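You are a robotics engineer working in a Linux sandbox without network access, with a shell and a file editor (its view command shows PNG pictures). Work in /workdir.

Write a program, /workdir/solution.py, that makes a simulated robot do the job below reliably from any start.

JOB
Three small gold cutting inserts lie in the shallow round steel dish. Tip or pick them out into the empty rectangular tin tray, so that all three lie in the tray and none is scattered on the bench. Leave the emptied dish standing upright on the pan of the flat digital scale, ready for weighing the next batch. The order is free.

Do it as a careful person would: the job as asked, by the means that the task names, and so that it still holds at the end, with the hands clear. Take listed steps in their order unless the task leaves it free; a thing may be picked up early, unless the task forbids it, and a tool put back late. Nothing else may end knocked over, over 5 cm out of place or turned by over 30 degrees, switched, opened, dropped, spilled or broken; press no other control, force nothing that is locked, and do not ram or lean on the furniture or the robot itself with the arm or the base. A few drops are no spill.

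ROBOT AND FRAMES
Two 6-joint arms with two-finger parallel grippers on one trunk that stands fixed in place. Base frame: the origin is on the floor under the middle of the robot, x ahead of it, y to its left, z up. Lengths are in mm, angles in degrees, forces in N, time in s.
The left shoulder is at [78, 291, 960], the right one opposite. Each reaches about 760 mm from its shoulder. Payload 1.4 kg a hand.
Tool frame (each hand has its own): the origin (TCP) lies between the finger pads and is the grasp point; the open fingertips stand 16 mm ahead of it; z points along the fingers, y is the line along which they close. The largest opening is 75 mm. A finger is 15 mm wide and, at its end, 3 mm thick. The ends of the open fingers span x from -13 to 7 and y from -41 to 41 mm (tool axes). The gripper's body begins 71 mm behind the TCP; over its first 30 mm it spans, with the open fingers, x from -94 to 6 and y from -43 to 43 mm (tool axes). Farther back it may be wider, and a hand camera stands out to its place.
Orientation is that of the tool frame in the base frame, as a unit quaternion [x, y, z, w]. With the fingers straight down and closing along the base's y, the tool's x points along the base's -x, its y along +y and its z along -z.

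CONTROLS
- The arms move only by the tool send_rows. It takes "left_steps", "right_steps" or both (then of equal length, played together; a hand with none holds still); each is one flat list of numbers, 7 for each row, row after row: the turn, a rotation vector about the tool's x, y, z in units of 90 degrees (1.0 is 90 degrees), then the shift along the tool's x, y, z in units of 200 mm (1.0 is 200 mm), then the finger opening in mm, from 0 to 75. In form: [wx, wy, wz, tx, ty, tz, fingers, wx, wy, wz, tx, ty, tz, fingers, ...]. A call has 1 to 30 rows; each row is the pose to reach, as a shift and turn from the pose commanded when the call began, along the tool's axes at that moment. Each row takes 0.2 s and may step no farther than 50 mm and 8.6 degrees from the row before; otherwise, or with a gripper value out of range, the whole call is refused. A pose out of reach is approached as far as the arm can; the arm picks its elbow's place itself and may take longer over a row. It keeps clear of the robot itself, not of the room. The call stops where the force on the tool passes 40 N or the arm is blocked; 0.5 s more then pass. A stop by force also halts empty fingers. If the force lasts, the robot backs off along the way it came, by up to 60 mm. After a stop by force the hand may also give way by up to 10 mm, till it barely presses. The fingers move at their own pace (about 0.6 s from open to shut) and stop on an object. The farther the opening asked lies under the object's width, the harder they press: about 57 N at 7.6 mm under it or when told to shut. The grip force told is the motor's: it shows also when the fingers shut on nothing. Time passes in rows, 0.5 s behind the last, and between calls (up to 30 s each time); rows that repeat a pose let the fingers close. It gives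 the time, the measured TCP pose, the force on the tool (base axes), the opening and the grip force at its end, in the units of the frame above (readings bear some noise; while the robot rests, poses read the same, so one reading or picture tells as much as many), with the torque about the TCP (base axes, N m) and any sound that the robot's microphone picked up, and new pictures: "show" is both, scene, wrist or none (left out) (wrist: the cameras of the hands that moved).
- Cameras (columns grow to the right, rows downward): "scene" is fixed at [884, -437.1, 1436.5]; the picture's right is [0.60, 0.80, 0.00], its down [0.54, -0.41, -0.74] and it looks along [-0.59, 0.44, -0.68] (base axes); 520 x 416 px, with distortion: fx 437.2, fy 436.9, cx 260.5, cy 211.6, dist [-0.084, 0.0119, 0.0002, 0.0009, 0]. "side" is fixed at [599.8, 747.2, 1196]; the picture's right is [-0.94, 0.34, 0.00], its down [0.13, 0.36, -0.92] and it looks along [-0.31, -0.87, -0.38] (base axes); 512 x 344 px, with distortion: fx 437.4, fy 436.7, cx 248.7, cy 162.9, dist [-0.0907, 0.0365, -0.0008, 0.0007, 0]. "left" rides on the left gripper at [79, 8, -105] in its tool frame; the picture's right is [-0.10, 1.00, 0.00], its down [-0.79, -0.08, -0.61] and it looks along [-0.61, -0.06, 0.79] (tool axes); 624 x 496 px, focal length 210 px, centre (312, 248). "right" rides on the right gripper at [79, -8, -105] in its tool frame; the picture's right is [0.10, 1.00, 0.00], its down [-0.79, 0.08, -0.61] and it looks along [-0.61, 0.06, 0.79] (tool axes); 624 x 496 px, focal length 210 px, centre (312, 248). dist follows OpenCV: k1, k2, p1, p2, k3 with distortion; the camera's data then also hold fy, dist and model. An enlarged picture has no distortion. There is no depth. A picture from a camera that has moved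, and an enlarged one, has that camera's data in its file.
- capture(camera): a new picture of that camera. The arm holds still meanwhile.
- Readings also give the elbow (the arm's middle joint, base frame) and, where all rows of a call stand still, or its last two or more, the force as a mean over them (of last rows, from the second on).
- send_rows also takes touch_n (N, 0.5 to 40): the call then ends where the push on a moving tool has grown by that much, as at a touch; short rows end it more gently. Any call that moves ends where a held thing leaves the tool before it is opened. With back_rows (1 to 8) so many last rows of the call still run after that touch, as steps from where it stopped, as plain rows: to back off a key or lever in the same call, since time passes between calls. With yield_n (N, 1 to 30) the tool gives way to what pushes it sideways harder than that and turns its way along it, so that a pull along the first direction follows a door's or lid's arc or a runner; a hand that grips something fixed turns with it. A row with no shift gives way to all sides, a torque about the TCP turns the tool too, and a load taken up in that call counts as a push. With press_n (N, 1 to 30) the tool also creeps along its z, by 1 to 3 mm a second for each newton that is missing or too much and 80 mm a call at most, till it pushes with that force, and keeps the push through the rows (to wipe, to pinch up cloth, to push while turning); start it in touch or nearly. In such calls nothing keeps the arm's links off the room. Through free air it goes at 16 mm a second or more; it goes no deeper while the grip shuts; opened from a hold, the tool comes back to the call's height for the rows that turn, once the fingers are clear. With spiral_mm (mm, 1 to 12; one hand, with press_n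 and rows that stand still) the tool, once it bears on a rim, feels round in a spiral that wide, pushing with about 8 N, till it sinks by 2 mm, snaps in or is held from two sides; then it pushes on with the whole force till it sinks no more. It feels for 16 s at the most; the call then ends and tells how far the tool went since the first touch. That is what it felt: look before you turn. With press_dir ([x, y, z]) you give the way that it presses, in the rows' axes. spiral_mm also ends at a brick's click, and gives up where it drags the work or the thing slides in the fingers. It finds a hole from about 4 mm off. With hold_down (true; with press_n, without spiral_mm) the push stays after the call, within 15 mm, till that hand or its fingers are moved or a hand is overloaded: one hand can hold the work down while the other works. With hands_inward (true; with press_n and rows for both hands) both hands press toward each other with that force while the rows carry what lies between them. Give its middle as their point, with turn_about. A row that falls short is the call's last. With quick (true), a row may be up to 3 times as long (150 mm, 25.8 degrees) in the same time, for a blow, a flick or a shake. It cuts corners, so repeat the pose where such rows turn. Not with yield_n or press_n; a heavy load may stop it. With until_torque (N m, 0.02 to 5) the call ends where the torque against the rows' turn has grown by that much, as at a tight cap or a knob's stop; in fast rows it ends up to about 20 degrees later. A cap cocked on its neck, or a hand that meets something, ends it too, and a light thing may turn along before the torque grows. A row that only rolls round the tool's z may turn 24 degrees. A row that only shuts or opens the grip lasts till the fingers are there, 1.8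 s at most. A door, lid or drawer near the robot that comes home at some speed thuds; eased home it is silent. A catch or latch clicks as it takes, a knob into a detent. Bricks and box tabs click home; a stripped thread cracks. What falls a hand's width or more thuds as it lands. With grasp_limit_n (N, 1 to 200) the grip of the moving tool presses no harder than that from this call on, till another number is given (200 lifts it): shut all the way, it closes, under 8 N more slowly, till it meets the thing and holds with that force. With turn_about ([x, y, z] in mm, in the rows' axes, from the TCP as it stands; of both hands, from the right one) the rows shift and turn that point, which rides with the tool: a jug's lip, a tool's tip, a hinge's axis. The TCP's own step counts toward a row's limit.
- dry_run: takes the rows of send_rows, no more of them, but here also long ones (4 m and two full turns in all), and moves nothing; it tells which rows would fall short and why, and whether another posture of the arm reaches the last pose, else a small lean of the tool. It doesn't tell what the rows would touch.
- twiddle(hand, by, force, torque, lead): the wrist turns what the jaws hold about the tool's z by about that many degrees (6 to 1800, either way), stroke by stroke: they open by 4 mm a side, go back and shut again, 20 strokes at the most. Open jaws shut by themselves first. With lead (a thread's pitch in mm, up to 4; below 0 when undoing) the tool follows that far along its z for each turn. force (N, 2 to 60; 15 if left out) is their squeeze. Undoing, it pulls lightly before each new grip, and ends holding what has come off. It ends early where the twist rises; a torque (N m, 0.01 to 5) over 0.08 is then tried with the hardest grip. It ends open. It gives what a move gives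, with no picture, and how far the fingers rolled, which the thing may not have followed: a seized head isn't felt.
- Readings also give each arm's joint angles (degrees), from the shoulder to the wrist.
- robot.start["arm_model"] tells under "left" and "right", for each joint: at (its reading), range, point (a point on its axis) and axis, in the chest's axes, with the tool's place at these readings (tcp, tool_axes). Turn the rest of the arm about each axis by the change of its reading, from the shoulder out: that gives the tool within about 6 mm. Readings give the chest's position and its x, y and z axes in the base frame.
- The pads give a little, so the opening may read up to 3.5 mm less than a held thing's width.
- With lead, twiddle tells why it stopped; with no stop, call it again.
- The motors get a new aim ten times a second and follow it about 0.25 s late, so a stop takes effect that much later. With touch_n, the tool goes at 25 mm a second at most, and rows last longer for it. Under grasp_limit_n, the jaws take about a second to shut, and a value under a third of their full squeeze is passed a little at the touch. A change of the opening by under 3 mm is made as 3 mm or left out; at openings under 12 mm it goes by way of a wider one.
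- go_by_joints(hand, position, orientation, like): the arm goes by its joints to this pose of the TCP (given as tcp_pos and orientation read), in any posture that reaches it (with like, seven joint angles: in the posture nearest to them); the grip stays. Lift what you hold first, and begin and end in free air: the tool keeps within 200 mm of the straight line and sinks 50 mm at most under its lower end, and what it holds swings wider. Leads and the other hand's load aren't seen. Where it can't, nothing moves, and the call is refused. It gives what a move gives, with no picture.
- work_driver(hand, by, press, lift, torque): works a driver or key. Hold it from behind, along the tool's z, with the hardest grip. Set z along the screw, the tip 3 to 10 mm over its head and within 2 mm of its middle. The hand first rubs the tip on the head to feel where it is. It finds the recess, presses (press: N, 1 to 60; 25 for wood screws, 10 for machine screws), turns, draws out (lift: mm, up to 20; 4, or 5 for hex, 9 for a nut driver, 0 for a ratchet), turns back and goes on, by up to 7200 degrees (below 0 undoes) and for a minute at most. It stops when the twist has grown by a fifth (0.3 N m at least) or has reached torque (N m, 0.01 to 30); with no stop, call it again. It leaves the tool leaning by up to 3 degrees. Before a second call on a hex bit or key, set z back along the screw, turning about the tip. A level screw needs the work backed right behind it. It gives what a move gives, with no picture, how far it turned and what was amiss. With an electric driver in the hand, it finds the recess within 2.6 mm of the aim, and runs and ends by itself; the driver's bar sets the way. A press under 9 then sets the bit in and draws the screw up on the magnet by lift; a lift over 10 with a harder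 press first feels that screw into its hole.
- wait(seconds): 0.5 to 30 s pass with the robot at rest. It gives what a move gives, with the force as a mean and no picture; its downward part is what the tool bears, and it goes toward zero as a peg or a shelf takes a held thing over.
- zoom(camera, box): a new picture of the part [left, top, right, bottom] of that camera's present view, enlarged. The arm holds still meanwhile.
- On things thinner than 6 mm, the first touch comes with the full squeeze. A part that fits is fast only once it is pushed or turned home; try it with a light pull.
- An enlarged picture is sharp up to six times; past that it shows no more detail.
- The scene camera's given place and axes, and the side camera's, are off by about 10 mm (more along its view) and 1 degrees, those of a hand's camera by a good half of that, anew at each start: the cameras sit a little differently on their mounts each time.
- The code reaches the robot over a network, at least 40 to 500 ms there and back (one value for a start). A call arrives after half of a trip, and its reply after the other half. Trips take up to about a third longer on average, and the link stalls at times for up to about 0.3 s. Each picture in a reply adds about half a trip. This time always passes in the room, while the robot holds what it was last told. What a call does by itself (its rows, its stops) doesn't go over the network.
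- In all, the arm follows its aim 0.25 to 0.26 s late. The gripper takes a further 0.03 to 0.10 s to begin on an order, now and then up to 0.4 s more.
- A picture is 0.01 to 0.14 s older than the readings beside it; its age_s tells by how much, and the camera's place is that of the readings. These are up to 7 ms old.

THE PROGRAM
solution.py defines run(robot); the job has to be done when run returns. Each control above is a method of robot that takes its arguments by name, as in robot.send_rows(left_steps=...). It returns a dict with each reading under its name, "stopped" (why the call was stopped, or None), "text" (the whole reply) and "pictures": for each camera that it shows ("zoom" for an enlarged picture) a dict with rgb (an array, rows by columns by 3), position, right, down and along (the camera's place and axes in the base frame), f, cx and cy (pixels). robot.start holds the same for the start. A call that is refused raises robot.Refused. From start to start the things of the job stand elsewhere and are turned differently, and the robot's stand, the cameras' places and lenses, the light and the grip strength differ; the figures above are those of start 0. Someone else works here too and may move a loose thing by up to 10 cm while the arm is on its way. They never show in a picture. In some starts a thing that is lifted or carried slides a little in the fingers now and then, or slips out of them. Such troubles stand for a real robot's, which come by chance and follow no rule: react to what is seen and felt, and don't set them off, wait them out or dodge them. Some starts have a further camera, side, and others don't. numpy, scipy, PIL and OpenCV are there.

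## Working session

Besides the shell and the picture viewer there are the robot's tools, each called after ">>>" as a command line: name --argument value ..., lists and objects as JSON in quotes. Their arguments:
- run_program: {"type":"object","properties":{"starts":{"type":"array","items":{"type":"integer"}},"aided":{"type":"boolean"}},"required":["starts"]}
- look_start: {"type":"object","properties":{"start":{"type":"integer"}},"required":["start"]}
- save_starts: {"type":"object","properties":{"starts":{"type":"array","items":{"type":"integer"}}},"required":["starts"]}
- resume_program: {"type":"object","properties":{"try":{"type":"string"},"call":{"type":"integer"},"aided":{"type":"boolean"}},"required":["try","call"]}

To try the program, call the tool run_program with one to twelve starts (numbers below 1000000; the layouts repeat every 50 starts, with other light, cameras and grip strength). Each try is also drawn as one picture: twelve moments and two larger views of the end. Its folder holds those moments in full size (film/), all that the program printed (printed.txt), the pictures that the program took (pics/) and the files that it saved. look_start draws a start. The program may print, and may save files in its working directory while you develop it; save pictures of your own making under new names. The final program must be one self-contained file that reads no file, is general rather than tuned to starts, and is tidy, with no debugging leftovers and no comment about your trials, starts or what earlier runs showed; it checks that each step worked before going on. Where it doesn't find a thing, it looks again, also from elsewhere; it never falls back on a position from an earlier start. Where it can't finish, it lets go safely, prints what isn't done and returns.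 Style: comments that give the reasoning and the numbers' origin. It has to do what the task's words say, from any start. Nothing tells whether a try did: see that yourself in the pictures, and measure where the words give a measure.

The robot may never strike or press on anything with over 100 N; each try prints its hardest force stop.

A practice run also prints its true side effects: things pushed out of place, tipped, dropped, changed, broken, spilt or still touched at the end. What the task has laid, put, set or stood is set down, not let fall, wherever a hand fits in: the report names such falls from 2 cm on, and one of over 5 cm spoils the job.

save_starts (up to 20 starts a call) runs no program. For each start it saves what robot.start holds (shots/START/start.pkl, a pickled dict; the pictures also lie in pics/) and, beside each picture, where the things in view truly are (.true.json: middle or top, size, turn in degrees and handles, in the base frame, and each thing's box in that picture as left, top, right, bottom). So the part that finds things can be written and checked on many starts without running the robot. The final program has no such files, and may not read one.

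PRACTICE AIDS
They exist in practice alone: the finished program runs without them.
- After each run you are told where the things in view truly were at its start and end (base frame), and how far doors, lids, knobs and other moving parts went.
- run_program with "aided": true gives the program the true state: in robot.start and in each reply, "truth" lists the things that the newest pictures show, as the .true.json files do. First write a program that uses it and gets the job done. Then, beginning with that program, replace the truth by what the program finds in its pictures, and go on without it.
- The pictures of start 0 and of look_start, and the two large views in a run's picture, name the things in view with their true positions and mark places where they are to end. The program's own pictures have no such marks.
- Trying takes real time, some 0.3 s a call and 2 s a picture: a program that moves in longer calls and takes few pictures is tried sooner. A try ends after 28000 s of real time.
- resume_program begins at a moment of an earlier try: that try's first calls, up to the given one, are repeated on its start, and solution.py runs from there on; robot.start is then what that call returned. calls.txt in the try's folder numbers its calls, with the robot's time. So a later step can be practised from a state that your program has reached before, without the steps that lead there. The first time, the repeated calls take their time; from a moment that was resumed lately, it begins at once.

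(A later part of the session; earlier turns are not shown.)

>>> run_program --starts '[14023,6010,5016,7029,8031,573,803,935]' --aided true

```text
start 14023: the program ran to its end; ended at 338 s after 162 calls; force stops 0; side effects: none; picture: runs/020_start14023/film.png
truly, at the start (base frame, mm): carbide turning insert middle [515.0, -48.0, 796.0], turned -90.0 degrees; tin tray top [554.0, -277.0, 783.0], turned -90.0 degrees; carbide turning insert middle [515.0, -92.0, 796.0], turned -90.0 degrees; carbide turning insert middle [554.0, -70.0, 796.0], turned -90.0 degrees; steel parts dish middle [530.0, -70.0, 801.0], turned -90.0 degrees; parts scale pan top [518.0, 130.0, 798.0], turned -90.0 degrees; parts scale tare button middle [414.0, 75.0, 799.0], slid to -0.0 (shut 0.0, open 2.0); tin tray middle [554.0, -277.0, 789.0], turned -90.0 degrees; parts scale middle [500.0, 130.0, 789.0], turned -90.0 degrees; centre punch middle [750.0, -281.0, 785.0], turned -22.0 degrees
truly, at the end (base frame, mm): carbide turning insert middle [552.0, -247.0, 786.0], turned -137.0 degrees; tin tray top [554.0, -277.0, 783.0], turned -90.0 degrees; carbide turning insert middle [551.0, -280.0, 786.0], turned -140.0 degrees; carbide turning insert middle [567.0, -307.0, 786.0], turned -143.0 degrees; steel parts dish middle [508.0, 37.0, 817.0], turned -100.0 degrees; parts scale pan top [519.0, 132.0, 798.0], turned -90.0 degrees; tin tray middle [554.0, -277.0, 789.0], turned -90.0 degrees; parts scale tare button middle [415.0, 76.0, 799.0], slid to -0.0 (shut 0.0, open 2.0); parts scale middle [501.0, 131.0, 789.0], turned -90.0 degrees; flat steel bar middle [635.0, 350.0, 782.0], turned -85.0 degrees; vice jaw middle [335.0, 750.0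, 850.0], slid to 0.0 (shut 0.0, open 80.0); vice screw bar middle [260.0, 750.0, 826.0], turned to 0.0 degrees (shut 0.0, open 200.0); 4 mm twist drill bit middle [675.0, 210.0, 827.0], turned 90.0 degrees; 5 mm twist drill bit middle [675.0, 180.0, 833.0], turned -145.0 degrees
truly, parts that move: parts scale tare button slides from 0 (shut) to 2 (open) mm: -0 at the start, -0 to -0 on the way, -0 at the end; vice jaw slides from 0 (shut) to 80 (open) mm: 0 at the start, 0 to 0 on the way, 0 at the end; vice screw bar turns from 0 (shut) to 200 (open) degrees: 0 at the start, 0 to 0 on the way, 0 at the end; caliper slider slides from 0 (shut) to 140 (open) mm: 0 at the start, 0 to 0 on the way, 0 at the end; left tool rest slides from 0 (shut) to 14 (open) mm: 0 at the start, 0 to 0 on the way, 0 at the end; left eye shield turns from 0 (shut) to 95 (open) degrees: -0 at the start, -0 to -0 on the way, -0 at the end
calls 162 cpu 82 picks 3 takes 2 stops 1
Stopped: the inside of the dish could not be seen Not done: the dish was not seen standing on the pan.

start 6010: the program ran to its end; ended at 279 s after 175 calls; force stops 0; side effects: none; picture: runs/020_start6010/film.png
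truly, at the start (base frame, mm): carbide turning insert middle [415.0, 52.0, 796.0], turned -90.0 degrees; tin tray top [421.0, -260.0, 783.0], turned -80.0 degrees; carbide turning insert middle [415.0, 8.0, 796.0], turned -90.0 degrees; carbide turning insert middle [454.0, 30.0, 796.0], turned -90.0 degrees; steel parts dish middle [430.0, 30.0, 801.0], turned -90.0 degrees; parts scale pan top [418.0, 230.0, 798.0], turned -90.0 degrees; parts scale tare button middle [314.0, 175.0, 799.0], slid to -0.0 (shut 0.0, open 2.0); parts scale middle [400.0, 230.0, 789.0], turned -90.0 degrees; tin tray middle [421.0, -260.0, 789.0], turned -80.0 degrees; 5 mm twist drill bit middle [575.0, 280.0, 833.0], turned -145.0 degrees; drill stand middle [575.0, 250.0, 800.0], turned -90.0 degrees; 4 mm twist drill bit middle [575.0, 310.0, 827.0], turned 90.0 degrees; centre punch middle [650.0, -180.0, 785.0], turned -22.0 degrees; flat steel bar middle [535.0, 450.0, 782.0], turned -85.0 degrees; digital caliper middle [670.0, 245.0, 784.0], turned -90.0 degrees
truly, at the end (base frame, mm): carbide turning insert middle [431.0, -292.0, 786.0], turned -137.0 degrees; tin tray top [421.0, -260.0, 783.0], turned -80.0 degrees; carbide turning insert middle [422.0, -263.0, 786.0], turned -133.0 degrees; carbide turning insert middle [416.0, -231.0, 786.0], turned -128.0 degrees; steel parts dish middle [421.0, 228.0, 819.0], turned -77.0 degrees; parts scale pan top [418.0, 230.0, 798.0], turned -90.0 degrees; parts scale middle [400.0, 230.0, 789.0], turned -90.0 degrees; tin tray middle [421.0, -260.0, 789.0], turned -80.0 degrees; parts scale tare button middle [315.0, 175.0, 799.0], slid to -0.0 (shut 0.0, open 2.0); 4 mm twist drill bit middle [575.0, 310.0, 827.0],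 turned 90.0 degrees; 5 mm twist drill bit middle [575.0, 280.0, 833.0], turned -145.0 degrees; flat steel bar middle [535.0, 450.0, 782.0], turned -85.0 degrees; drill stand middle [575.0, 250.0, 800.0], turned -90.0 degrees; cut-off axle rod middle [505.0, -550.0, 786.0], turned -87.0 degrees; cut-off bolt middle [549.0, -548.0, 785.0], turned -70.0 degrees; caliper slider middle [679.0, 312.0, 787.0], slid to 0.0 (shut 0.0, open 140.0)
truly, parts that move: parts scale tare button slides from 0 (shut) to 2 (open) mm: -0 at the start, -0 to -0 on the way, -0 at the end; caliper slider slides from 0 (shut) to 140 (open) mm: 0 at the start, 0 to 0 on the way, 0 at the end; left tool rest slides from 0 (shut) to 14 (open) mm: 0 at the start, 0 to 0 on the way, 0 at the end; left eye shield turns from 0 (shut) to 95 (open) degrees: -0 at the start, -0 to -0 on the way, -0 at the end; left tool rest knob turns from 0 (shut) to 90 (open) degrees: 0 at the start, 0 to 0 on the way, 0 at the end
calls 175 cpu 52 picks 3 takes 2 stops 0

start 5016: the program ran to its end; ended at 333 s after 175 calls; force stops 0; side effects: none; picture: runs/020_start5016/film.png
truly, at the start (base frame, mm): carbide turning insert middle [415.0, 2.0, 796.0], turned -90.0 degrees; tin tray top [352.0, -228.0, 783.0], turned -155.0 degrees; carbide turning insert middle [415.0, -42.0, 796.0], turned -90.0 degrees; carbide turning insert middle [454.0, -20.0, 796.0], turned -90.0 degrees; steel parts dish middle [430.0, -20.0, 801.0], turned -90.0 degrees; parts scale pan top [418.0, 180.0, 798.0], turned -90.0 degrees; parts scale tare button middle [314.0, 125.0, 799.0], slid to -0.0 (shut 0.0, open 2.0); parts scale middle [400.0, 180.0, 789.0], turned -90.0 degrees;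 tin tray middle [352.0, -228.0, 789.0], turned -155.0 degrees; 5 mm twist drill bit middle [575.0, 230.0, 833.0], turned -145.0 degrees; drill stand middle [575.0, 200.0, 800.0], turned -90.0 degrees; 4 mm twist drill bit middle [575.0, 260.0, 827.0], turned 90.0 degrees; centre punch middle [650.0, -230.0, 785.0], turned -22.0 degrees; flat steel bar middle [535.0, 400.0, 782.0], turned -85.0 degrees; digital caliper middle [670.0, 195.0, 784.0], turned -90.0 degrees; caliper slider middle [679.0, 262.0, 787.0], slid to 0.0 (shut 0.0, open 140.0)
truly, at the end (base frame, mm): carbide turning insert middle [324.0, -243.0, 786.0], turned -124.0 degrees; tin tray top [352.0, -228.0, 783.0], turned -155.0 degrees; carbide turning insert middle [354.0, -230.0, 786.0], turned -124.0 degrees; carbide turning insert middle [381.0, -214.0, 786.0], turned -120.0 degrees; steel parts dish middle [422.0, 175.0, 819.0], turned -65.0 degrees; parts scale pan top [418.0, 180.0, 798.0], turned -90.0 degrees; tin tray middle [352.0, -228.0, 789.0], turned -155.0 degrees; parts scale middle [400.0, 180.0, 789.0], turned -90.0 degrees; parts scale tare button middle [314.0, 125.0, 799.0], slid to -0.0 (shut 0.0, open 2.0); flat steel bar middle [535.0, 400.0, 782.0], turned -85.0 degrees; 4 mm twist drill bit middle [575.0, 260.0, 827.0], turned 90.0 degrees; 5 mm twist drill bit middle [575.0, 230.0, 833.0], turned -145.0 degrees; drill stand middle [575.0, 200.0, 800.0], turned -90.0 degrees; cut-off axle rod middle [505.0, -600.0, 786.0], turned -87.0 degrees; cut-off bolt middle [549.0, -598.0, 785.0], turned -70.0 degrees; centre punch middle [650.0, -230.0, 785.0], turned -22.0 degrees
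truly, parts that move: parts scale tare button slides from 0 (shut) to 2 (open) mm: -0 at the start, -0 to -0 on the way, -0 at the end; caliper slider slides from 0 (shut) to 140 (open) mm: 0 at the start, 0 to 0 on the way, 0 at the end
calls 175 cpu 57 picks 3 takes 2 stops 0

start 7029: the program ran to its end; ended at 240 s after 164 calls; force stops 0; side effects: none; picture: runs/020_start7029/film.png
truly, at the start (base frame, mm): carbide turning insert middle [465.0, 2.0, 796.0], turned -90.0 degrees; tin tray top [487.0, -284.0, 783.0], turned -110.0 degrees; carbide turning insert middle [465.0, -42.0, 796.0], turned -90.0 degrees; carbide turning insert middle [504.0, -20.0, 796.0], turned -90.0 degrees; steel parts dish middle [480.0, -20.0, 801.0], turned -90.0 degrees; parts scale pan top [468.0, 180.0, 798.0], turned -90.0 degrees; parts scale tare button middle [364.0, 125.0, 799.0], slid to -0.0 (shut 0.0, open 2.0); parts scale middle [450.0, 180.0, 789.0], turned -90.0 degrees; tin tray middle [487.0, -284.0, 789.0], turned -110.0 degrees; 5 mm twist drill bit middle [625.0, 230.0, 833.0], turned -145.0 degrees; drill stand middle [625.0, 200.0, 800.0], turned -90.0 degrees; 4 mm twist drill bit middle [625.0, 260.0, 827.0], turned 90.0 degrees; centre punch middle [700.0, -231.0, 785.0], turned -22.0 degrees; flat steel bar middle [585.0, 400.0, 782.0], turned -85.0 degrees
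truly, at the end (base frame, mm): carbide turning insert middle [476.0, -313.0, 786.0], turned -143.0 degrees; tin tray top [487.0, -284.0, 783.0], turned -110.0 degrees; carbide turning insert middle [486.0, -283.0, 786.0], turned -139.0 degrees; carbide turning insert middle [496.0, -256.0, 786.0], turned -135.0 degrees; steel parts dish middle [471.0, 179.0, 819.0], turned -68.0 degrees; parts scale pan top [468.0, 180.0, 798.0], turned -90.0 degrees; tin tray middle [487.0, -284.0, 789.0], turned -110.0 degrees; parts scale tare button middle [364.0, 125.0, 799.0], slid to -0.0 (shut 0.0, open 2.0); parts scale middle [450.0, 180.0, 789.0], turned -90.0 degrees; flat steel bar middle [585.0, 400.0, 782.0], turned -85.0 degrees; 4 mm twist drill bit middle [625.0, 260.0, 827.0], turned 90.0 degrees; 5 mm twist drill bit middle [625.0, 230.0, 833.0], turned -145.0 degrees; drill stand middle [625.0, 200.0, 800.0], turned -90.0 degrees; cut-off axle rod middle [555.0, -600.0, 786.0], turned -87.0 degrees; cut-off bolt middle [599.0, -598.0, 785.0], turned -70.0 degrees
truly, parts that move: parts scale tare button slides from 0 (shut) to 2 (open) mm: -0 at the start, -0 to -0 on the way, -0 at the end; caliper slider slides from 0 (shut) to 140 (open) mm: 0 at the start, 0 to 0 on the way, 0 at the end
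calls 164 cpu 35 picks 4 takes 2 stops 0

start 8031: the program ran to its end; ended at 274 s after 173 calls; force stops 0; side effects: none; picture: runs/020_start8031/film.png
truly, at the start (base frame, mm): carbide turning insert middle [465.0, 52.0, 796.0], turned -90.0 degrees; tin tray top [539.0, -183.0, 783.0], turned -75.0 degrees; carbide turning insert middle [465.0, 8.0, 796.0], turned -90.0 degrees; carbide turning insert middle [504.0, 30.0, 796.0], turned -90.0 degrees; steel parts dish middle [480.0, 30.0, 801.0], turned -90.0 degrees; parts scale pan top [468.0, 230.0, 798.0], turned -90.0 degrees; parts scale tare button middle [364.0, 175.0, 799.0], slid to -0.0 (shut 0.0, open 2.0); parts scale middle [450.0, 230.0, 789.0], turned -90.0 degrees; tin tray middle [539.0, -183.0, 789.0], turned -75.0 degrees; 5 mm twist drill bit middle [625.0, 280.0, 833.0], turned -145.0 degrees; drill stand middle [625.0, 250.0, 800.0], turned -90.0 degrees; 4 mm twist drill bit middle [625.0, 310.0, 827.0], turned 90.0 degrees
truly, at the end (base frame, mm): carbide turning insert middle [527.0, -156.0, 786.0], turned -126.0 degrees; tin tray top [539.0, -183.0, 783.0], turned -75.0 degrees; carbide turning insert middle [539.0, -185.0, 786.0], turned -128.0 degrees; carbide turning insert middle [542.0, -215.0, 786.0], turned -133.0 degrees; steel parts dish middle [473.0, 227.0, 819.0], turned -55.0 degrees; parts scale pan top [468.0, 230.0, 798.0], turned -90.0 degrees; parts scale tare button middle [364.0, 175.0, 799.0], slid to -0.0 (shut 0.0, open 2.0); parts scale middle [450.0, 230.0, 789.0], turned -90.0 degrees; tin tray middle [539.0, -183.0, 789.0], turned -75.0 degrees; 4 mm twist drill bit middle [625.0, 310.0, 827.0], turned 90.0 degrees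; flat steel bar middle [585.0, 450.0, 782.0], turned -85.0 degrees; 5 mm twist drill bit middle [625.0, 280.0, 833.0], turned -145.0 degrees; cut-off axle rod middle [555.0, -550.0, 786.0], turned -87.0 degrees; drill stand middle [625.0, 250.0, 800.0], turned -90.0 degrees; cut-off bolt middle [599.0, -548.0, 785.0], turned -70.0 degrees
truly, parts that move: parts scale tare button slides from 0 (shut) to 2 (open) mm: -0 at the start, -0 to -0 on the way, -0 at the end; caliper slider slides from 0 (shut) to 140 (open) mm: 0 at the start, 0 to 0 on the way, 0 at the end; left tool rest slides from 0 (shut) to 14 (open) mm: 0 at the start, 0 to 0 on the way, 0 at the end
calls 173 cpu 33 picks 3 takes 2 stops 0

start 573: the program ran to its end; ended at 278 s after 160 calls; force stops 0; side effects: none; picture: runs/020_start573/film.png
truly, at the start (base frame, mm): carbide turning insert middle [515.0, -48.0, 796.0], turned -90.0 degrees; tin tray top [554.0, -277.0, 783.0], turned -90.0 degrees; carbide turning insert middle [515.0, -92.0, 796.0], turned -90.0 degrees; carbide turning insert middle [554.0, -70.0, 796.0], turned -90.0 degrees; steel parts dish middle [530.0, -70.0, 801.0], turned -90.0 degrees; parts scale pan top [518.0, 130.0, 798.0], turned -90.0 degrees; parts scale tare button middle [414.0, 75.0, 799.0], slid to -0.0 (shut 0.0, open 2.0); parts scale middle [500.0, 130.0, 789.0], turned -90.0 degrees; tin tray middle [554.0, -277.0, 789.0], turned -90.0 degrees; 5 mm twist drill bit middle [675.0, 180.0, 833.0], turned -145.0 degrees; 4 mm twist drill bit middle [675.0, 210.0, 827.0], turned 90.0 degrees; drill stand middle [675.0, 150.0, 800.0], turned -90.0 degrees; flat steel bar middle [635.0, 350.0, 782.0], turned -85.0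 degrees
truly, at the end (base frame, mm): carbide turning insert middle [550.0, -247.0, 786.0], turned -137.0 degrees; tin tray top [554.0, -276.0, 783.0], turned -90.0 degrees; carbide turning insert middle [553.0, -277.0, 786.0], turned -139.0 degrees; carbide turning insert middle [550.0, -308.0, 786.0], turned -143.0 degrees; steel parts dish middle [525.0, 123.0, 819.0], turned -81.0 degrees; parts scale pan top [518.0, 130.0, 798.0], turned -90.0 degrees; tin tray middle [554.0, -276.0, 789.0], turned -90.0 degrees; parts scale tare button middle [414.0, 75.0, 799.0], slid to -0.0 (shut 0.0, open 2.0); parts scale middle [500.0, 130.0, 789.0], turned -90.0 degrees; flat steel bar middle [635.0, 350.0, 782.0], turned -85.0 degrees; vice jaw middle [335.0, 750.0, 850.0], slid to 0.0 (shut 0.0, open 80.0); vice screw bar middle [260.0, 750.0, 826.0], turned to 0.0 degrees (shut 0.0, open 200.0); 4 mm twist drill bit middle [675.0, 210.0, 827.0], turned 90.0 degrees; 5 mm twist drill bit middle [675.0, 180.0, 833.0], turned -145.0 degrees
truly, parts that move: parts scale tare button slides from 0 (shut) to 2 (open) mm: -0 at the start, -0 to -0 on the way, -0 at the end; vice jaw slides from 0 (shut) to 80 (open) mm: 0 at the start, 0 to 0 on the way, 0 at the end; vice screw bar turns from 0 (shut) to 200 (open) degrees: 0 at the start, 0 to 0 on the way, 0 at the end; caliper slider slides from 0 (shut) to 140 (open) mm: 0 at the start, 0 to 0 on the way, 0 at the end; left tool rest slides from 0 (shut) to 14 (open) mm: 0 at the start, 0 to 0 on the way, 0 at the end
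calls 160 cpu 32 picks 3 takes 1 stops 0

start 803: the program ran to its end; ended at 222 s after 151 calls; force stops 0; side effects: none; picture: runs/020_start803/film.png
truly, at the start (base frame, mm): carbide turning insert middle [415.0, 2.0, 796.0], turned -90.0 degrees; tin tray top [446.0, -345.0, 783.0], turned -179.0 degrees; carbide turning insert middle [415.0, -42.0, 796.0], turned -90.0 degrees; carbide turning insert middle [454.0, -20.0, 796.0], turned -90.0 degrees; steel parts dish middle [430.0, -20.0, 801.0], turned -90.0 degrees; parts scale pan top [418.0, 180.0, 798.0], turned -90.0 degrees; parts scale tare button middle [314.0, 125.0, 799.0], slid to -0.0 (shut 0.0, open 2.0); parts scale middle [400.0, 180.0, 789.0], turned -90.0 degrees; tin tray middle [446.0, -345.0, 789.0], turned -179.0 degrees; 5 mm twist drill bit middle [575.0, 230.0, 833.0], turned -145.0 degrees; drill stand middle [575.0, 200.0, 800.0], turned -90.0 degrees; 4 mm twist drill bit middle [575.0, 260.0, 827.0], turned 90.0 degrees; centre punch middle [650.0, -230.0, 785.0], turned -22.0 degrees
truly, at the end (base frame, mm): carbide turning insert middle [413.0, -347.0, 786.0], turned -147.0 degrees; tin tray top [446.0, -345.0, 783.0], turned -179.0 degrees; carbide turning insert middle [444.0, -348.0, 786.0], turned -147.0 degrees; carbide turning insert middle [470.0, -343.0, 786.0], turned -144.0 degrees; steel parts dish middle [421.0, 176.0, 819.0], turned -60.0 degrees; parts scale pan top [418.0, 180.0, 798.0], turned -90.0 degrees; tin tray middle [446.0, -345.0, 789.0], turned -179.0 degrees; parts scale middle [400.0, 180.0, 789.0], turned -90.0 degrees; parts scale tare button middle [314.0, 125.0, 799.0], slid to -0.0 (shut 0.0, open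 2.0); flat steel bar middle [535.0, 400.0, 782.0], turned -85.0 degrees; 4 mm twist drill bit middle [575.0, 260.0, 827.0], turned 90.0 degrees; 5 mm twist drill bit middle [575.0, 230.0, 833.0], turned -145.0 degrees; drill stand middle [575.0, 200.0, 800.0], turned -90.0 degrees; cut-off axle rod middle [505.0, -600.0, 786.0], turned -87.0 degrees; cut-off bolt middle [549.0, -598.0, 785.0], turned -70.0 degrees; centre punch middle [650.0, -230.0, 785.0], turned -22.0 degrees
truly, parts that move: parts scale tare button slides from 0 (shut) to 2 (open) mm: -0 at the start, -0 to -0 on the way, -0 at the end; caliper slider slides from 0 (shut) to 140 (open) mm: 0 at the start, 0 to 0 on the way, 0 at the end
calls 151 cpu 29 picks 3 takes 1 stops 0

start 935: the program ran to its end; ended at 203 s after 140 calls; force stops 0; side effects: none; picture: runs/020_start935/film.png
truly, at the start (base frame, mm): carbide turning insert middle [415.0, 2.0, 796.0], turned -90.0 degrees; tin tray top [433.0, -204.0, 783.0], turned -2.0 degrees; carbide turning insert middle [415.0, -42.0, 796.0], turned -90.0 degrees; carbide turning insert middle [454.0, -20.0, 796.0], turned -90.0 degrees; steel parts dish middle [430.0, -20.0, 801.0], turned -90.0 degrees; parts scale pan top [418.0, 180.0, 798.0], turned -90.0 degrees; parts scale tare button middle [314.0, 125.0, 799.0], slid to -0.0 (shut 0.0, open 2.0); parts scale middle [400.0, 180.0, 789.0], turned -90.0 degrees; tin tray middle [433.0, -204.0, 789.0], turned -2.0 degrees; 5 mm twist drill bit middle [575.0, 230.0, 833.0], turned -145.0 degrees; drill stand middle [575.0, 200.0, 800.0], turned -90.0 degrees; 4 mm twist drill bit middle [575.0, 260.0, 827.0], turned 90.0 degrees; centre punch middle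 [650.0, -230.0, 785.0], turned -22.0 degrees; digital caliper middle [670.0, 195.0, 784.0], turned -90.0 degrees; flat steel bar middle [535.0, 400.0, 782.0], turned -85.0 degrees; caliper slider middle [679.0, 262.0, 787.0], slid to 0.0 (shut 0.0, open 140.0)
truly, at the end (base frame, mm): carbide turning insert middle [398.0, -205.0, 786.0], turned -126.0 degrees; tin tray top [433.0, -204.0, 783.0], turned -2.0 degrees; carbide turning insert middle [430.0, -207.0, 786.0], turned -127.0 degrees; carbide turning insert middle [459.0, -220.0, 786.0], turned -130.0 degrees; steel parts dish middle [424.0, 178.0, 819.0], turned -65.0 degrees; parts scale pan top [418.0, 180.0, 798.0], turned -90.0 degrees; parts scale middle [400.0, 180.0, 789.0], turned -90.0 degrees; tin tray middle [433.0, -204.0, 789.0], turned -2.0 degrees; parts scale tare button middle [314.0, 125.0, 799.0], slid to -0.0 (shut 0.0, open 2.0); flat steel bar middle [535.0, 400.0, 782.0], turned -85.0 degrees; 4 mm twist drill bit middle [575.0, 260.0, 827.0], turned 90.0 degrees; 5 mm twist drill bit middle [575.0, 230.0, 833.0], turned -145.0 degrees; drill stand middle [575.0, 200.0, 800.0], turned -90.0 degrees; cut-off axle rod middle [505.0, -600.0, 786.0], turned -87.0 degrees; cut-off bolt middle [549.0, -598.0, 785.0], turned -70.0 degrees; centre punch middle [650.0, -230.0, 785.0], turned -22.0 degrees
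truly, parts that move: parts scale tare button slides from 0 (shut) to 2 (open) mm: -0 at the start, -0 to -0 on the way, -0 at the end; caliper slider slides from 0 (shut) to 140 (open) mm: 0 at the start, 0 to 0 on the way, 0 at the end
calls 140 cpu 29 picks 3 takes 1 stops 0
```

```bash
cd /workdir && awk '/FAULT/{f=1} f' runs/020_start14023/out.txt | grep -v camera_place | cut -c1-170 | head -120
```

```text
FAULT dish drop
> steer_dish l [518.3  31.3 816. ] 15
#124 shift [-10.2  93.4   3. ] R 10 False -> True tip [555.8  80.1 838.4] press -18.5 w 4.6 rise 0.7 lean 36 elb 74 
#125 search dish [0. 0. 0. 0.] 30 (6,6,10) -> (0.76,[-0.5  0.2  0.   1.9],[-0.2  0.9 -1. ])  [L51]
#125 see_dish -> True foot [517.8  29.2 814.3] up [-0.4 -0.1] 
#125 steer_dish l [518.3  31.3 816. ] 15 -> True  
#126 grip 40 -> None tip [562.5  73.3 857.7] press 2.7 w 40.6 rise 0.7 lean 39 elb 74 
#127 shift [ 0.   0.  32.7] -> True tip [559.3  74.4 885.2] press -4.5 w 40.6 rise 0.7 lean 40 elb 74 
#128 grip 0 -> None tip [559.5  74.6 885.4] press -4.5 w 0.0 rise 0.7 lean 40 elb 74 
> steer_dish l [479.4 133.  816. ] 25 R
#129 shift [-52.6 114.1   1.3] R 10 False -> True tip [506.8 187.3 887.4] press -2.4 w 0.0 rise 0.7 lean 40 elb 106 
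#129 steer_dish l [479.4 133.  816. ] 25 R -> False  
#129 carry_to_pan l -> False  
#130 grip 36 -> None tip [507.1 188.1 887.4] press -2.6 w 36.0 rise 0.7 lean 40 elb 106 
#131 shift [ 0.   0.  52.4] -> True tip [504.7 188.4 937.6] press -0.9 w 36.0 rise 0.7 lean 45 elb 106 
> see_dish_on_pan l
> find l dish
#132 move [ 357.   180.7 1000. ] R 60 -> True tip [ 357.4  181.9 1000.6] press 0.2 w 60.0 rise 0.7 lean 20 elb 98 
#133 search dish [0. 0. 0. 0.] 250 (4,4,6) -> (0.51,[  46.8 -153.    -0.     0.5],[-4.6 -0.4  1.8])  [L52]
#133 search dish [0. 0. 0. 0.] 250 (4,4,6) -> (0.50,[  34.6 -138.    -0.     2. ],[-4.9 -0.6  1.8])  [L53]
#133 search dish [0. 0. 0. 0.] 250 (4,4,6) -> (0.37,[  58.1 -155.5   -0.    -0.1],[-3.5 -7.1  1.9])  [L54]
#133 search dish [0. 0. 0. 0.] 250 (4,4,6) -> (0.48,[ -20.3 -276.6    0.     1.2],[ 1.  -2.5 -0.6])  [L55]
#133 search dish [0. 0. 0. 0.] 250 (4,4,6) -> (0.51,[  37.  -155.8   -0.     0.8],[-6.4 -2.   1.8])  [L56]
#133 search dish [0. 0. 0. 0.] 250 (4,4,6) -> (0.64,[  53.7 -139.7    0.    -2.2],[ 1.6  0.4 -1.1])  [L57]
#133 see_dish -> True foot [534.7 -10.8 763.1] up [ -1.3 -13.3] 
#134 move [ 424.2   61.5 1000. ] R 60 -> True tip [422.6  61.3 999.3] press 0.8 w 60.0 rise 0.7 lean 20 elb 65 
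#135 search dish [0. 0. 0. 0.] 250 (4,4,6) -> (0.67,[-25.5  -3.5   0.   -1.1],[-5.8  4.3 -0.6])  [L58]
#135 search dish [0. 0. 0. 0.] 250 (4,4,6) -> (0.68,[-24.3  -2.   -0.   -0.6],[-7.6  2.1  1.9])  [L59]
#135 search dish [0. 0. 0. 0.] 250 (4,4,6) -> (0.69,[-55.5  -4.9  -0.   -2.5],[-12.    9.4   1.8])  [L60]
#135 search dish [0. 0. 0. 0.] 250 (4,4,6) -> (0.55,[ -2.3 -18.1  -0.    1.5],[-8.1 -3.1  4.6])  [L61]
#135 search dish [0. 0. 0. 0.] 250 (4,4,6) -> (0.65,[ 17.6 -12.1  -0.    3.4],[-6.3 -5.7  3.2])  [L62]
#135 search dish [0. 0. 0. 0.] 250 (4,4,6) -> (0.78,[-16.3  24.3   0.    3.2],[-0.9 -0.6 -1.2])  [L63]
#135 see_dish -> True foot [516.3  15.9 796.5] up [ -0.2 -15.7] 
#135 find l dish -> [516.3  15.9 796.5   0. ]  
#136 search dish [0. 0. 0. 0.] 130 (4,4,6) -> (0.55,[-10.  -33.2   0.    1.9],[-7.1  5.1 -0.6])  [L64]
#136 search dish [0. 0. 0. 0.] 130 (4,4,6) -> (0.57,[-11.  -30.3  -0.   -4.4],[-8.9  3.   0.2])  [L65]
#136 search dish [0. 0. 0. 0.] 130 (4,4,6) -> (0.53,[-38.  -36.1  -0.   -2.2],[-12.8  10.9   1.5])  [L66]
#136 search dish [0. 0. 0. 0.] 130 (4,4,6) -> (0.39,[ -6.2 -37.3  -0.   -9.9],[-3.8  1.3  0.7])  [L67]
#136 search dish [0. 0. 0. 0.] 130 (4,4,6) -> (0.57,[ 39.2 -42.9  -0.   -3.1],[-8.  -7.   3.5])  [L68]
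#136 search dish [0. 0. 0. 0.] 130 (4,4,6) -> (0.83,[-2.5 -1.8  0.   0.2],[-1.8  0.9 -8.4])  [L69]
#136 see_dish -> True foot [516.7  17.8 798.6] up [ -1.8 -16.5] 
#136 inserts [516.7  17.8 798.6   0. ] 62 812.56 -> []  [L70]
> find l scale
#137 move [ 381.2  167.6 1000. ] R 60 -> True tip [381.6 167.5 998.5] press -0.2 w 60.0 rise 0.7 lean 20 elb 92 
#138 search scale [503.2 117.3 780.  356.7] 250 (1.50,1.50,5) -> (0.86,[503.4 120.1 780.   -2.7],[ 0.3 -0.  -0.4])  [L71]
#138 find l scale -> [503.4 120.1 780.   -2.7]  
#138 see_dish_on_pan l -> False  
> take_dish l
#139 move [542.7  56.7 884.2] R 36 -> True tip [543.4  55.9 885.9] press -2.3 w 36.0 rise 0.2 lean 29 elb 66 
#140 search dish [0. 0. 0. 0.] 130 (4,4,10) -> (0.83,[ 1.1  7.7 -0.  -4.1],[-1.5 -0.5  1.8])  [L72]
#140 see_dish -> True foot [517.2  28.  798.5] up [ -1.2 -18. ] 
#141 shift [  1.   16.5 -24.7] -> True tip [545.2  72.9 863.1] press -0.1 w 36.0 rise 0.2 lean 26 elb 66 
#142 search dish [0. 0. 0. 0.] 30 (1.50,1.50,5) -> (0.80,[-0.   3.1 -0.  -3.3],[ 0.  -0.2  1.5])  [L73]
#142 see_dish -> True foot [517.   31.2 798.2] up [ -1.  -17.9] 
#143 shift [ -0.4   9.1 -21.3] -> True tip [545.   81.4 844.4] press 3.7 w 36.0 rise 0.2 lean 24 elb 66 
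#144 search dish [0. 0. 0. 0.] 30 (1.50,1.50,5) -> (0.79,[-0.3  0.5 -0.  -6.8],[0.1 0.2 0.4])  [L74]
#144 see_dish -> True foot [516.8  31.8 798. ] up [ -1.2 -17.8] 
#145 grip 0 -> None tip [549.6  71.4 851.1] press 9.0 w 2.3 rise 0.2 lean 26 elb 66 
#145 take_dish l -> True  
> carry_to_pan l
!!TEXT stopped in row 5 (left hand): the held thing left the tool; the commanded pose is now the measured one ['t: 272.1', "left joints allow a turn about the tool's z of
#146 shift [ 0.  0. 35.] R 10 False -> False tip [546.8  83.  875.6] press 0.0 w 0.0 rise 0.2 lean 24 elb 60 
#146 carry_to_pan l -> False  
#147 grip 36 -> None tip [546.7  82.9 875.7] press 0.0 w 36.0 rise 0.2 lean 24 elb 60 
#148 shift [ 0.  0. 55.] -> True tip [545.3  84.9 924. ] press -9.8 w 36.0 rise 0.2 lean 28 elb 59 
> see_dish_on_pan l
> find l dish
#149 move [ 397.9  110.5 1000. ] R 60 -> True tip [398.7 112.  999.7] press -1.0 w 60.0 rise 0.2 lean 20 elb 81 
#150 search dish [0. 0. 0. 0.] 250 (4,4,6) -> (0.47,[  3.8 -59.6  -0.    1.4],[-6.8  0.2  2.3])  [L75]
#150 search dish [0. 0. 0. 0.] 250 (4,4,6) -> (0.49,[-14.9 -30.2   0.    1.8],[ 0.1  2.3 -1.4])  [L76]
#150 search dish [0. 0. 0. 0.] 250 (4,4,6) -> (0.56,[150.6  85.7   0.   -0.3],[-1.6  3.2 -0.6])  [L77]
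#150 search dish [0. 0. 0. 0.] 250 (4,4,6) -> (0.55,[  -9.3 -281.2   -0.     0.7],[-7.  -1.6  2. ])  [L78]
#150 search dish [0. 0. 0. 0.] 250 (4,4,6) -> (0.54,[  5.3 -30.    0.   -3.1],[ 0.8  0.4 -0.7])  [L79]
#150 search dish [0. 0. 0. 0.] 250 (4,4,6) -> (0.58,[-15.4 -18.2  -0.    0.2],[-1.1  3.3  0.3])  [L80]
#150 see_dish -> False foot [513.   45.9 821.4] up [ -0.  -20.5] 
#151 search dish [0. 0. 0. 0.] 60 (4,4,6) -> (0.42,[ -3.5 -68.   -0.   -0.6],[-9.4  3.2  1.8])  [L81]
#151 search dish [0. 0. 0. 0.] 60 (4,4,6) -> (0.40,[-20.5 -30.1  -0.    1.7],[-0.1  3.   0.3])  [L82]
#151 search dish [0. 0. 0. 0.] 60 (4,4,6) -> (0.27,[-28.1 -32.2  -0.    2.5],[-0.9  1.5  0.4])  [L83]
#151 search dish [0. 0. 0. 0.] 60 (4,4,6) -> (0.27,[-19.2 -46.8   0.    2.9],[-0.6  2.3 -0.8])  [L84]
#151 search dish [0. 0. 0. 0.] 60 (4,4,6) -> (0.44,[ 11. -41.   0.  -3.],[-1.5 -0.3 -0.2])  [L85]
#151 search dish [0. 0. 0. 0.] 60 (4,4,6) -> (0.50,[-20.3 -15.6  -0.    0.2],[-1.4  4.4  0.2])  [L86]
#151 see_dish -> False foot [513.   45.9 821.4] up [ -0.  -20.5] 
#152 move [ 372.6   76.7 1000. ] R 60 -> True tip [ 372.9   75.4 1000.7] press 0.3 w 60.0 rise 0.2 lean 20 elb 82 
#153 search dish [0. 0. 0. 0.] 250 (4,4,6) -> (0.49,[ 39.3 -11.9  -0.    1.7],[-6.4 -0.4  2.2])  [L87]
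#153 search dish [0. 0. 0. 0.] 250 (4,4,6) -> (0.48,[ 39.8 -12.1  -0.    1.6],[-8.2 -2.8  3.7])  [L88]
#153 search dish [0. 0. 0. 0.] 250 (4,4,6) -> (0.51,[225.9  95.1   0.    0.3],[ 0.4 -1.5  0.1])  [L89]
#153 search dish [0. 0. 0. 0.] 250 (4,4,6) -> (0.41,[26.4 -0.1 -0.   3.7],[-1.3  0.1 -0. ])  [L90]
#153 search dish [0. 0. 0. 0.] 250 (4,4,6) -> (0.54,[40.8  6.  -0.  -2.1],[-1.9 -0.1  0.5])  [L91]
#153 search dish [0. 0. 0. 0.] 250 (4,4,6) -> (0.68,[27.4  7.3  0.   2. ],[-6.   2.  -2.8])  [L92]
#153 see_dish -> True foot [513.9  26.6 794.5] up [ -2.7 -20.5] 
#153 find l dish -> [513.9  26.6 794.5   0. ]  
#154 search dish [0. 0. 0. 0.] 130 (4,4,6) -> (0.39,[-26.1 -12.6   0.   -4.6],[ 0.7  6.4 -3. ])  [L93]
#154 search dish [0. 0. 0. 0.] 130 (4,4,6) -> (0.37,[-24.1 -12.9   0.   -0.3],[-0.4  4.   0.1])  [L94]
#154 search dish [0. 0. 0. 0.] 130 (4,4,6) -> (0.26,[-33.8 -12.2  -0.    1.7],[-0.4  3.1  0.5])  [L95]
#154 search dish [0. 0. 0. 0.] 130 (4,4,6) -> (0.26,[ -7.5 -27.6  -0.    1.8],[-2.7 -0.6  1. ])  [L96]
#154 search dish [0. 0. 0. 0.] 130 (4,4,6) -> (0.43,[  9.5 -23.5   0.   -2.3],[-1.8  0.4 -0.9])  [L97]
#154 search dish [0. 0. 0. 0.] 130 (4,4,6) -> (0.52,[-26.6   2.7   0.    7.1],[-2.8  4.7 -2.1])  [L98]
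#154 see_dish -> False foot [513.9  26.6 794.5] up [ -2.7 -20.5] 
> find l dish
#155 move [ 400.9   94.7 1000. ] R 60 -> True tip [400.9  95.2 998.2] press -1.7 w 60.0 rise 0.2 lean 20 elb 78 
#156 search dish [0. 0. 0. 0.] 250 (4,4,6) -> (0.50,[  7.6 -35.4  -0.    2.2],[-6.4 -1.1  2.4])  [L99]
#156 search dish [0. 0. 0. 0.] 250 (4,4,6) -> (0.53,[-10.6 -36.6  -0.    0.4],[-10.2   2.5   3.4])  [L100]
#156 search dish [0. 0. 0. 0.] 250 (4,4,6) -> (0.47,[148.1 110.9   0.   -0.3],[-0.9  3.3 -0.4])  [L101]
#156 search dish [0. 0. 0. 0.] 250 (4,4,6) -> (0.43,[ -3.5 -34.3  -0.    2.9],[-3.7 -1.   1.3])  [L102]
#156 search dish [0. 0. 0. 0.] 250 (4,4,6) -> (0.56,[  3.6 -19.8  -0.   -1.3],[-2.5  1.8  0.4])  [L103]
#156 search dish [0. 0. 0. 0.] 250 (4,4,6) -> (0.66,[  1.9 -17.7   0.    0.8],[-4.4  0.5 -2. ])  [L104]
#156 see_dish -> True foot [517.5  25.4 783.2] up [ -1.2 -19.1] 
#156 find l dish -> [517.5  25.4 783.2   0. ]  
#157 search dish [0. 0. 0. 0.] 130 (4,4,6) -> (0.43,[ -9.5 -44.7  -0.   -0.3],[-10.1   3.6   2.1])  [L105]
#157 search dish [0. 0. 0. 0.] 130 (4,4,6) -> (0.40,[-13.3 -43.6  -0.    1.4],[-11.7   1.9   4.2])  [L106]
#157 search dish [0. 0. 0. 0.] 130 (4,4,6) -> (0.27,[ 64.6 -12.4  -0.   -1.2],[-6.5 -1.3  1.7])  [L107]
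#157 search dish [0. 0. 0. 0.] 130 (4,4,6) -> (0.26,[ -3.2 -41.4  -0.    1.2],[-5.9 -1.3  2.6])  [L108]
#157 search dish [0. 0. 0. 0.] 130 (4,4,6) -> (0.44,[  4.2 -19.4   0.   -1.6],[-2.   0.8 -0.2])  [L109]
#157 search dish [0. 0. 0. 0.] 130 (4,4,6) -> (0.52,[-24.    7.4   0.    0.3],[-2.1  3.4 -0.2])  [L110]
#157 see_dish -> False foot [517.5  25.4 783.2] up [ -1.2 -19.1] 
> find l dish
#158 move [ 404.3   93.3 1000. ] R 60 -> True tip [403.3  94.3 998.7] press 0.1 w 60.0 rise 0.2 lean 20 elb 77 
#159 search dish [0. 0. 0. 0.] 250 (4,4,6) -> (0.52,[-10.1 -35.3  -0.   -0.2],[-7.8  3.1  2. ])  [L111]
#159 search dish [0. 0. 0. 0.] 250 (4,4,6) -> (0.48,[-26.8  -9.8  -0.   -0. ],[-6.8  3.5  0.7])  [L112]
#159 search dish [0. 0. 0. 0.] 250 (4,4,6) -> (0.46,[ 93.7 103.    0.   -0.2],[-4.   5.9 -1.9])  [L113]
```

```bash
cd /workdir && python3 dev/lv.py a 020_start14023:69,74,98,104,110,77 019_start17007:91 019_start466:58 019_start803:69
```

```text
(no output)
```

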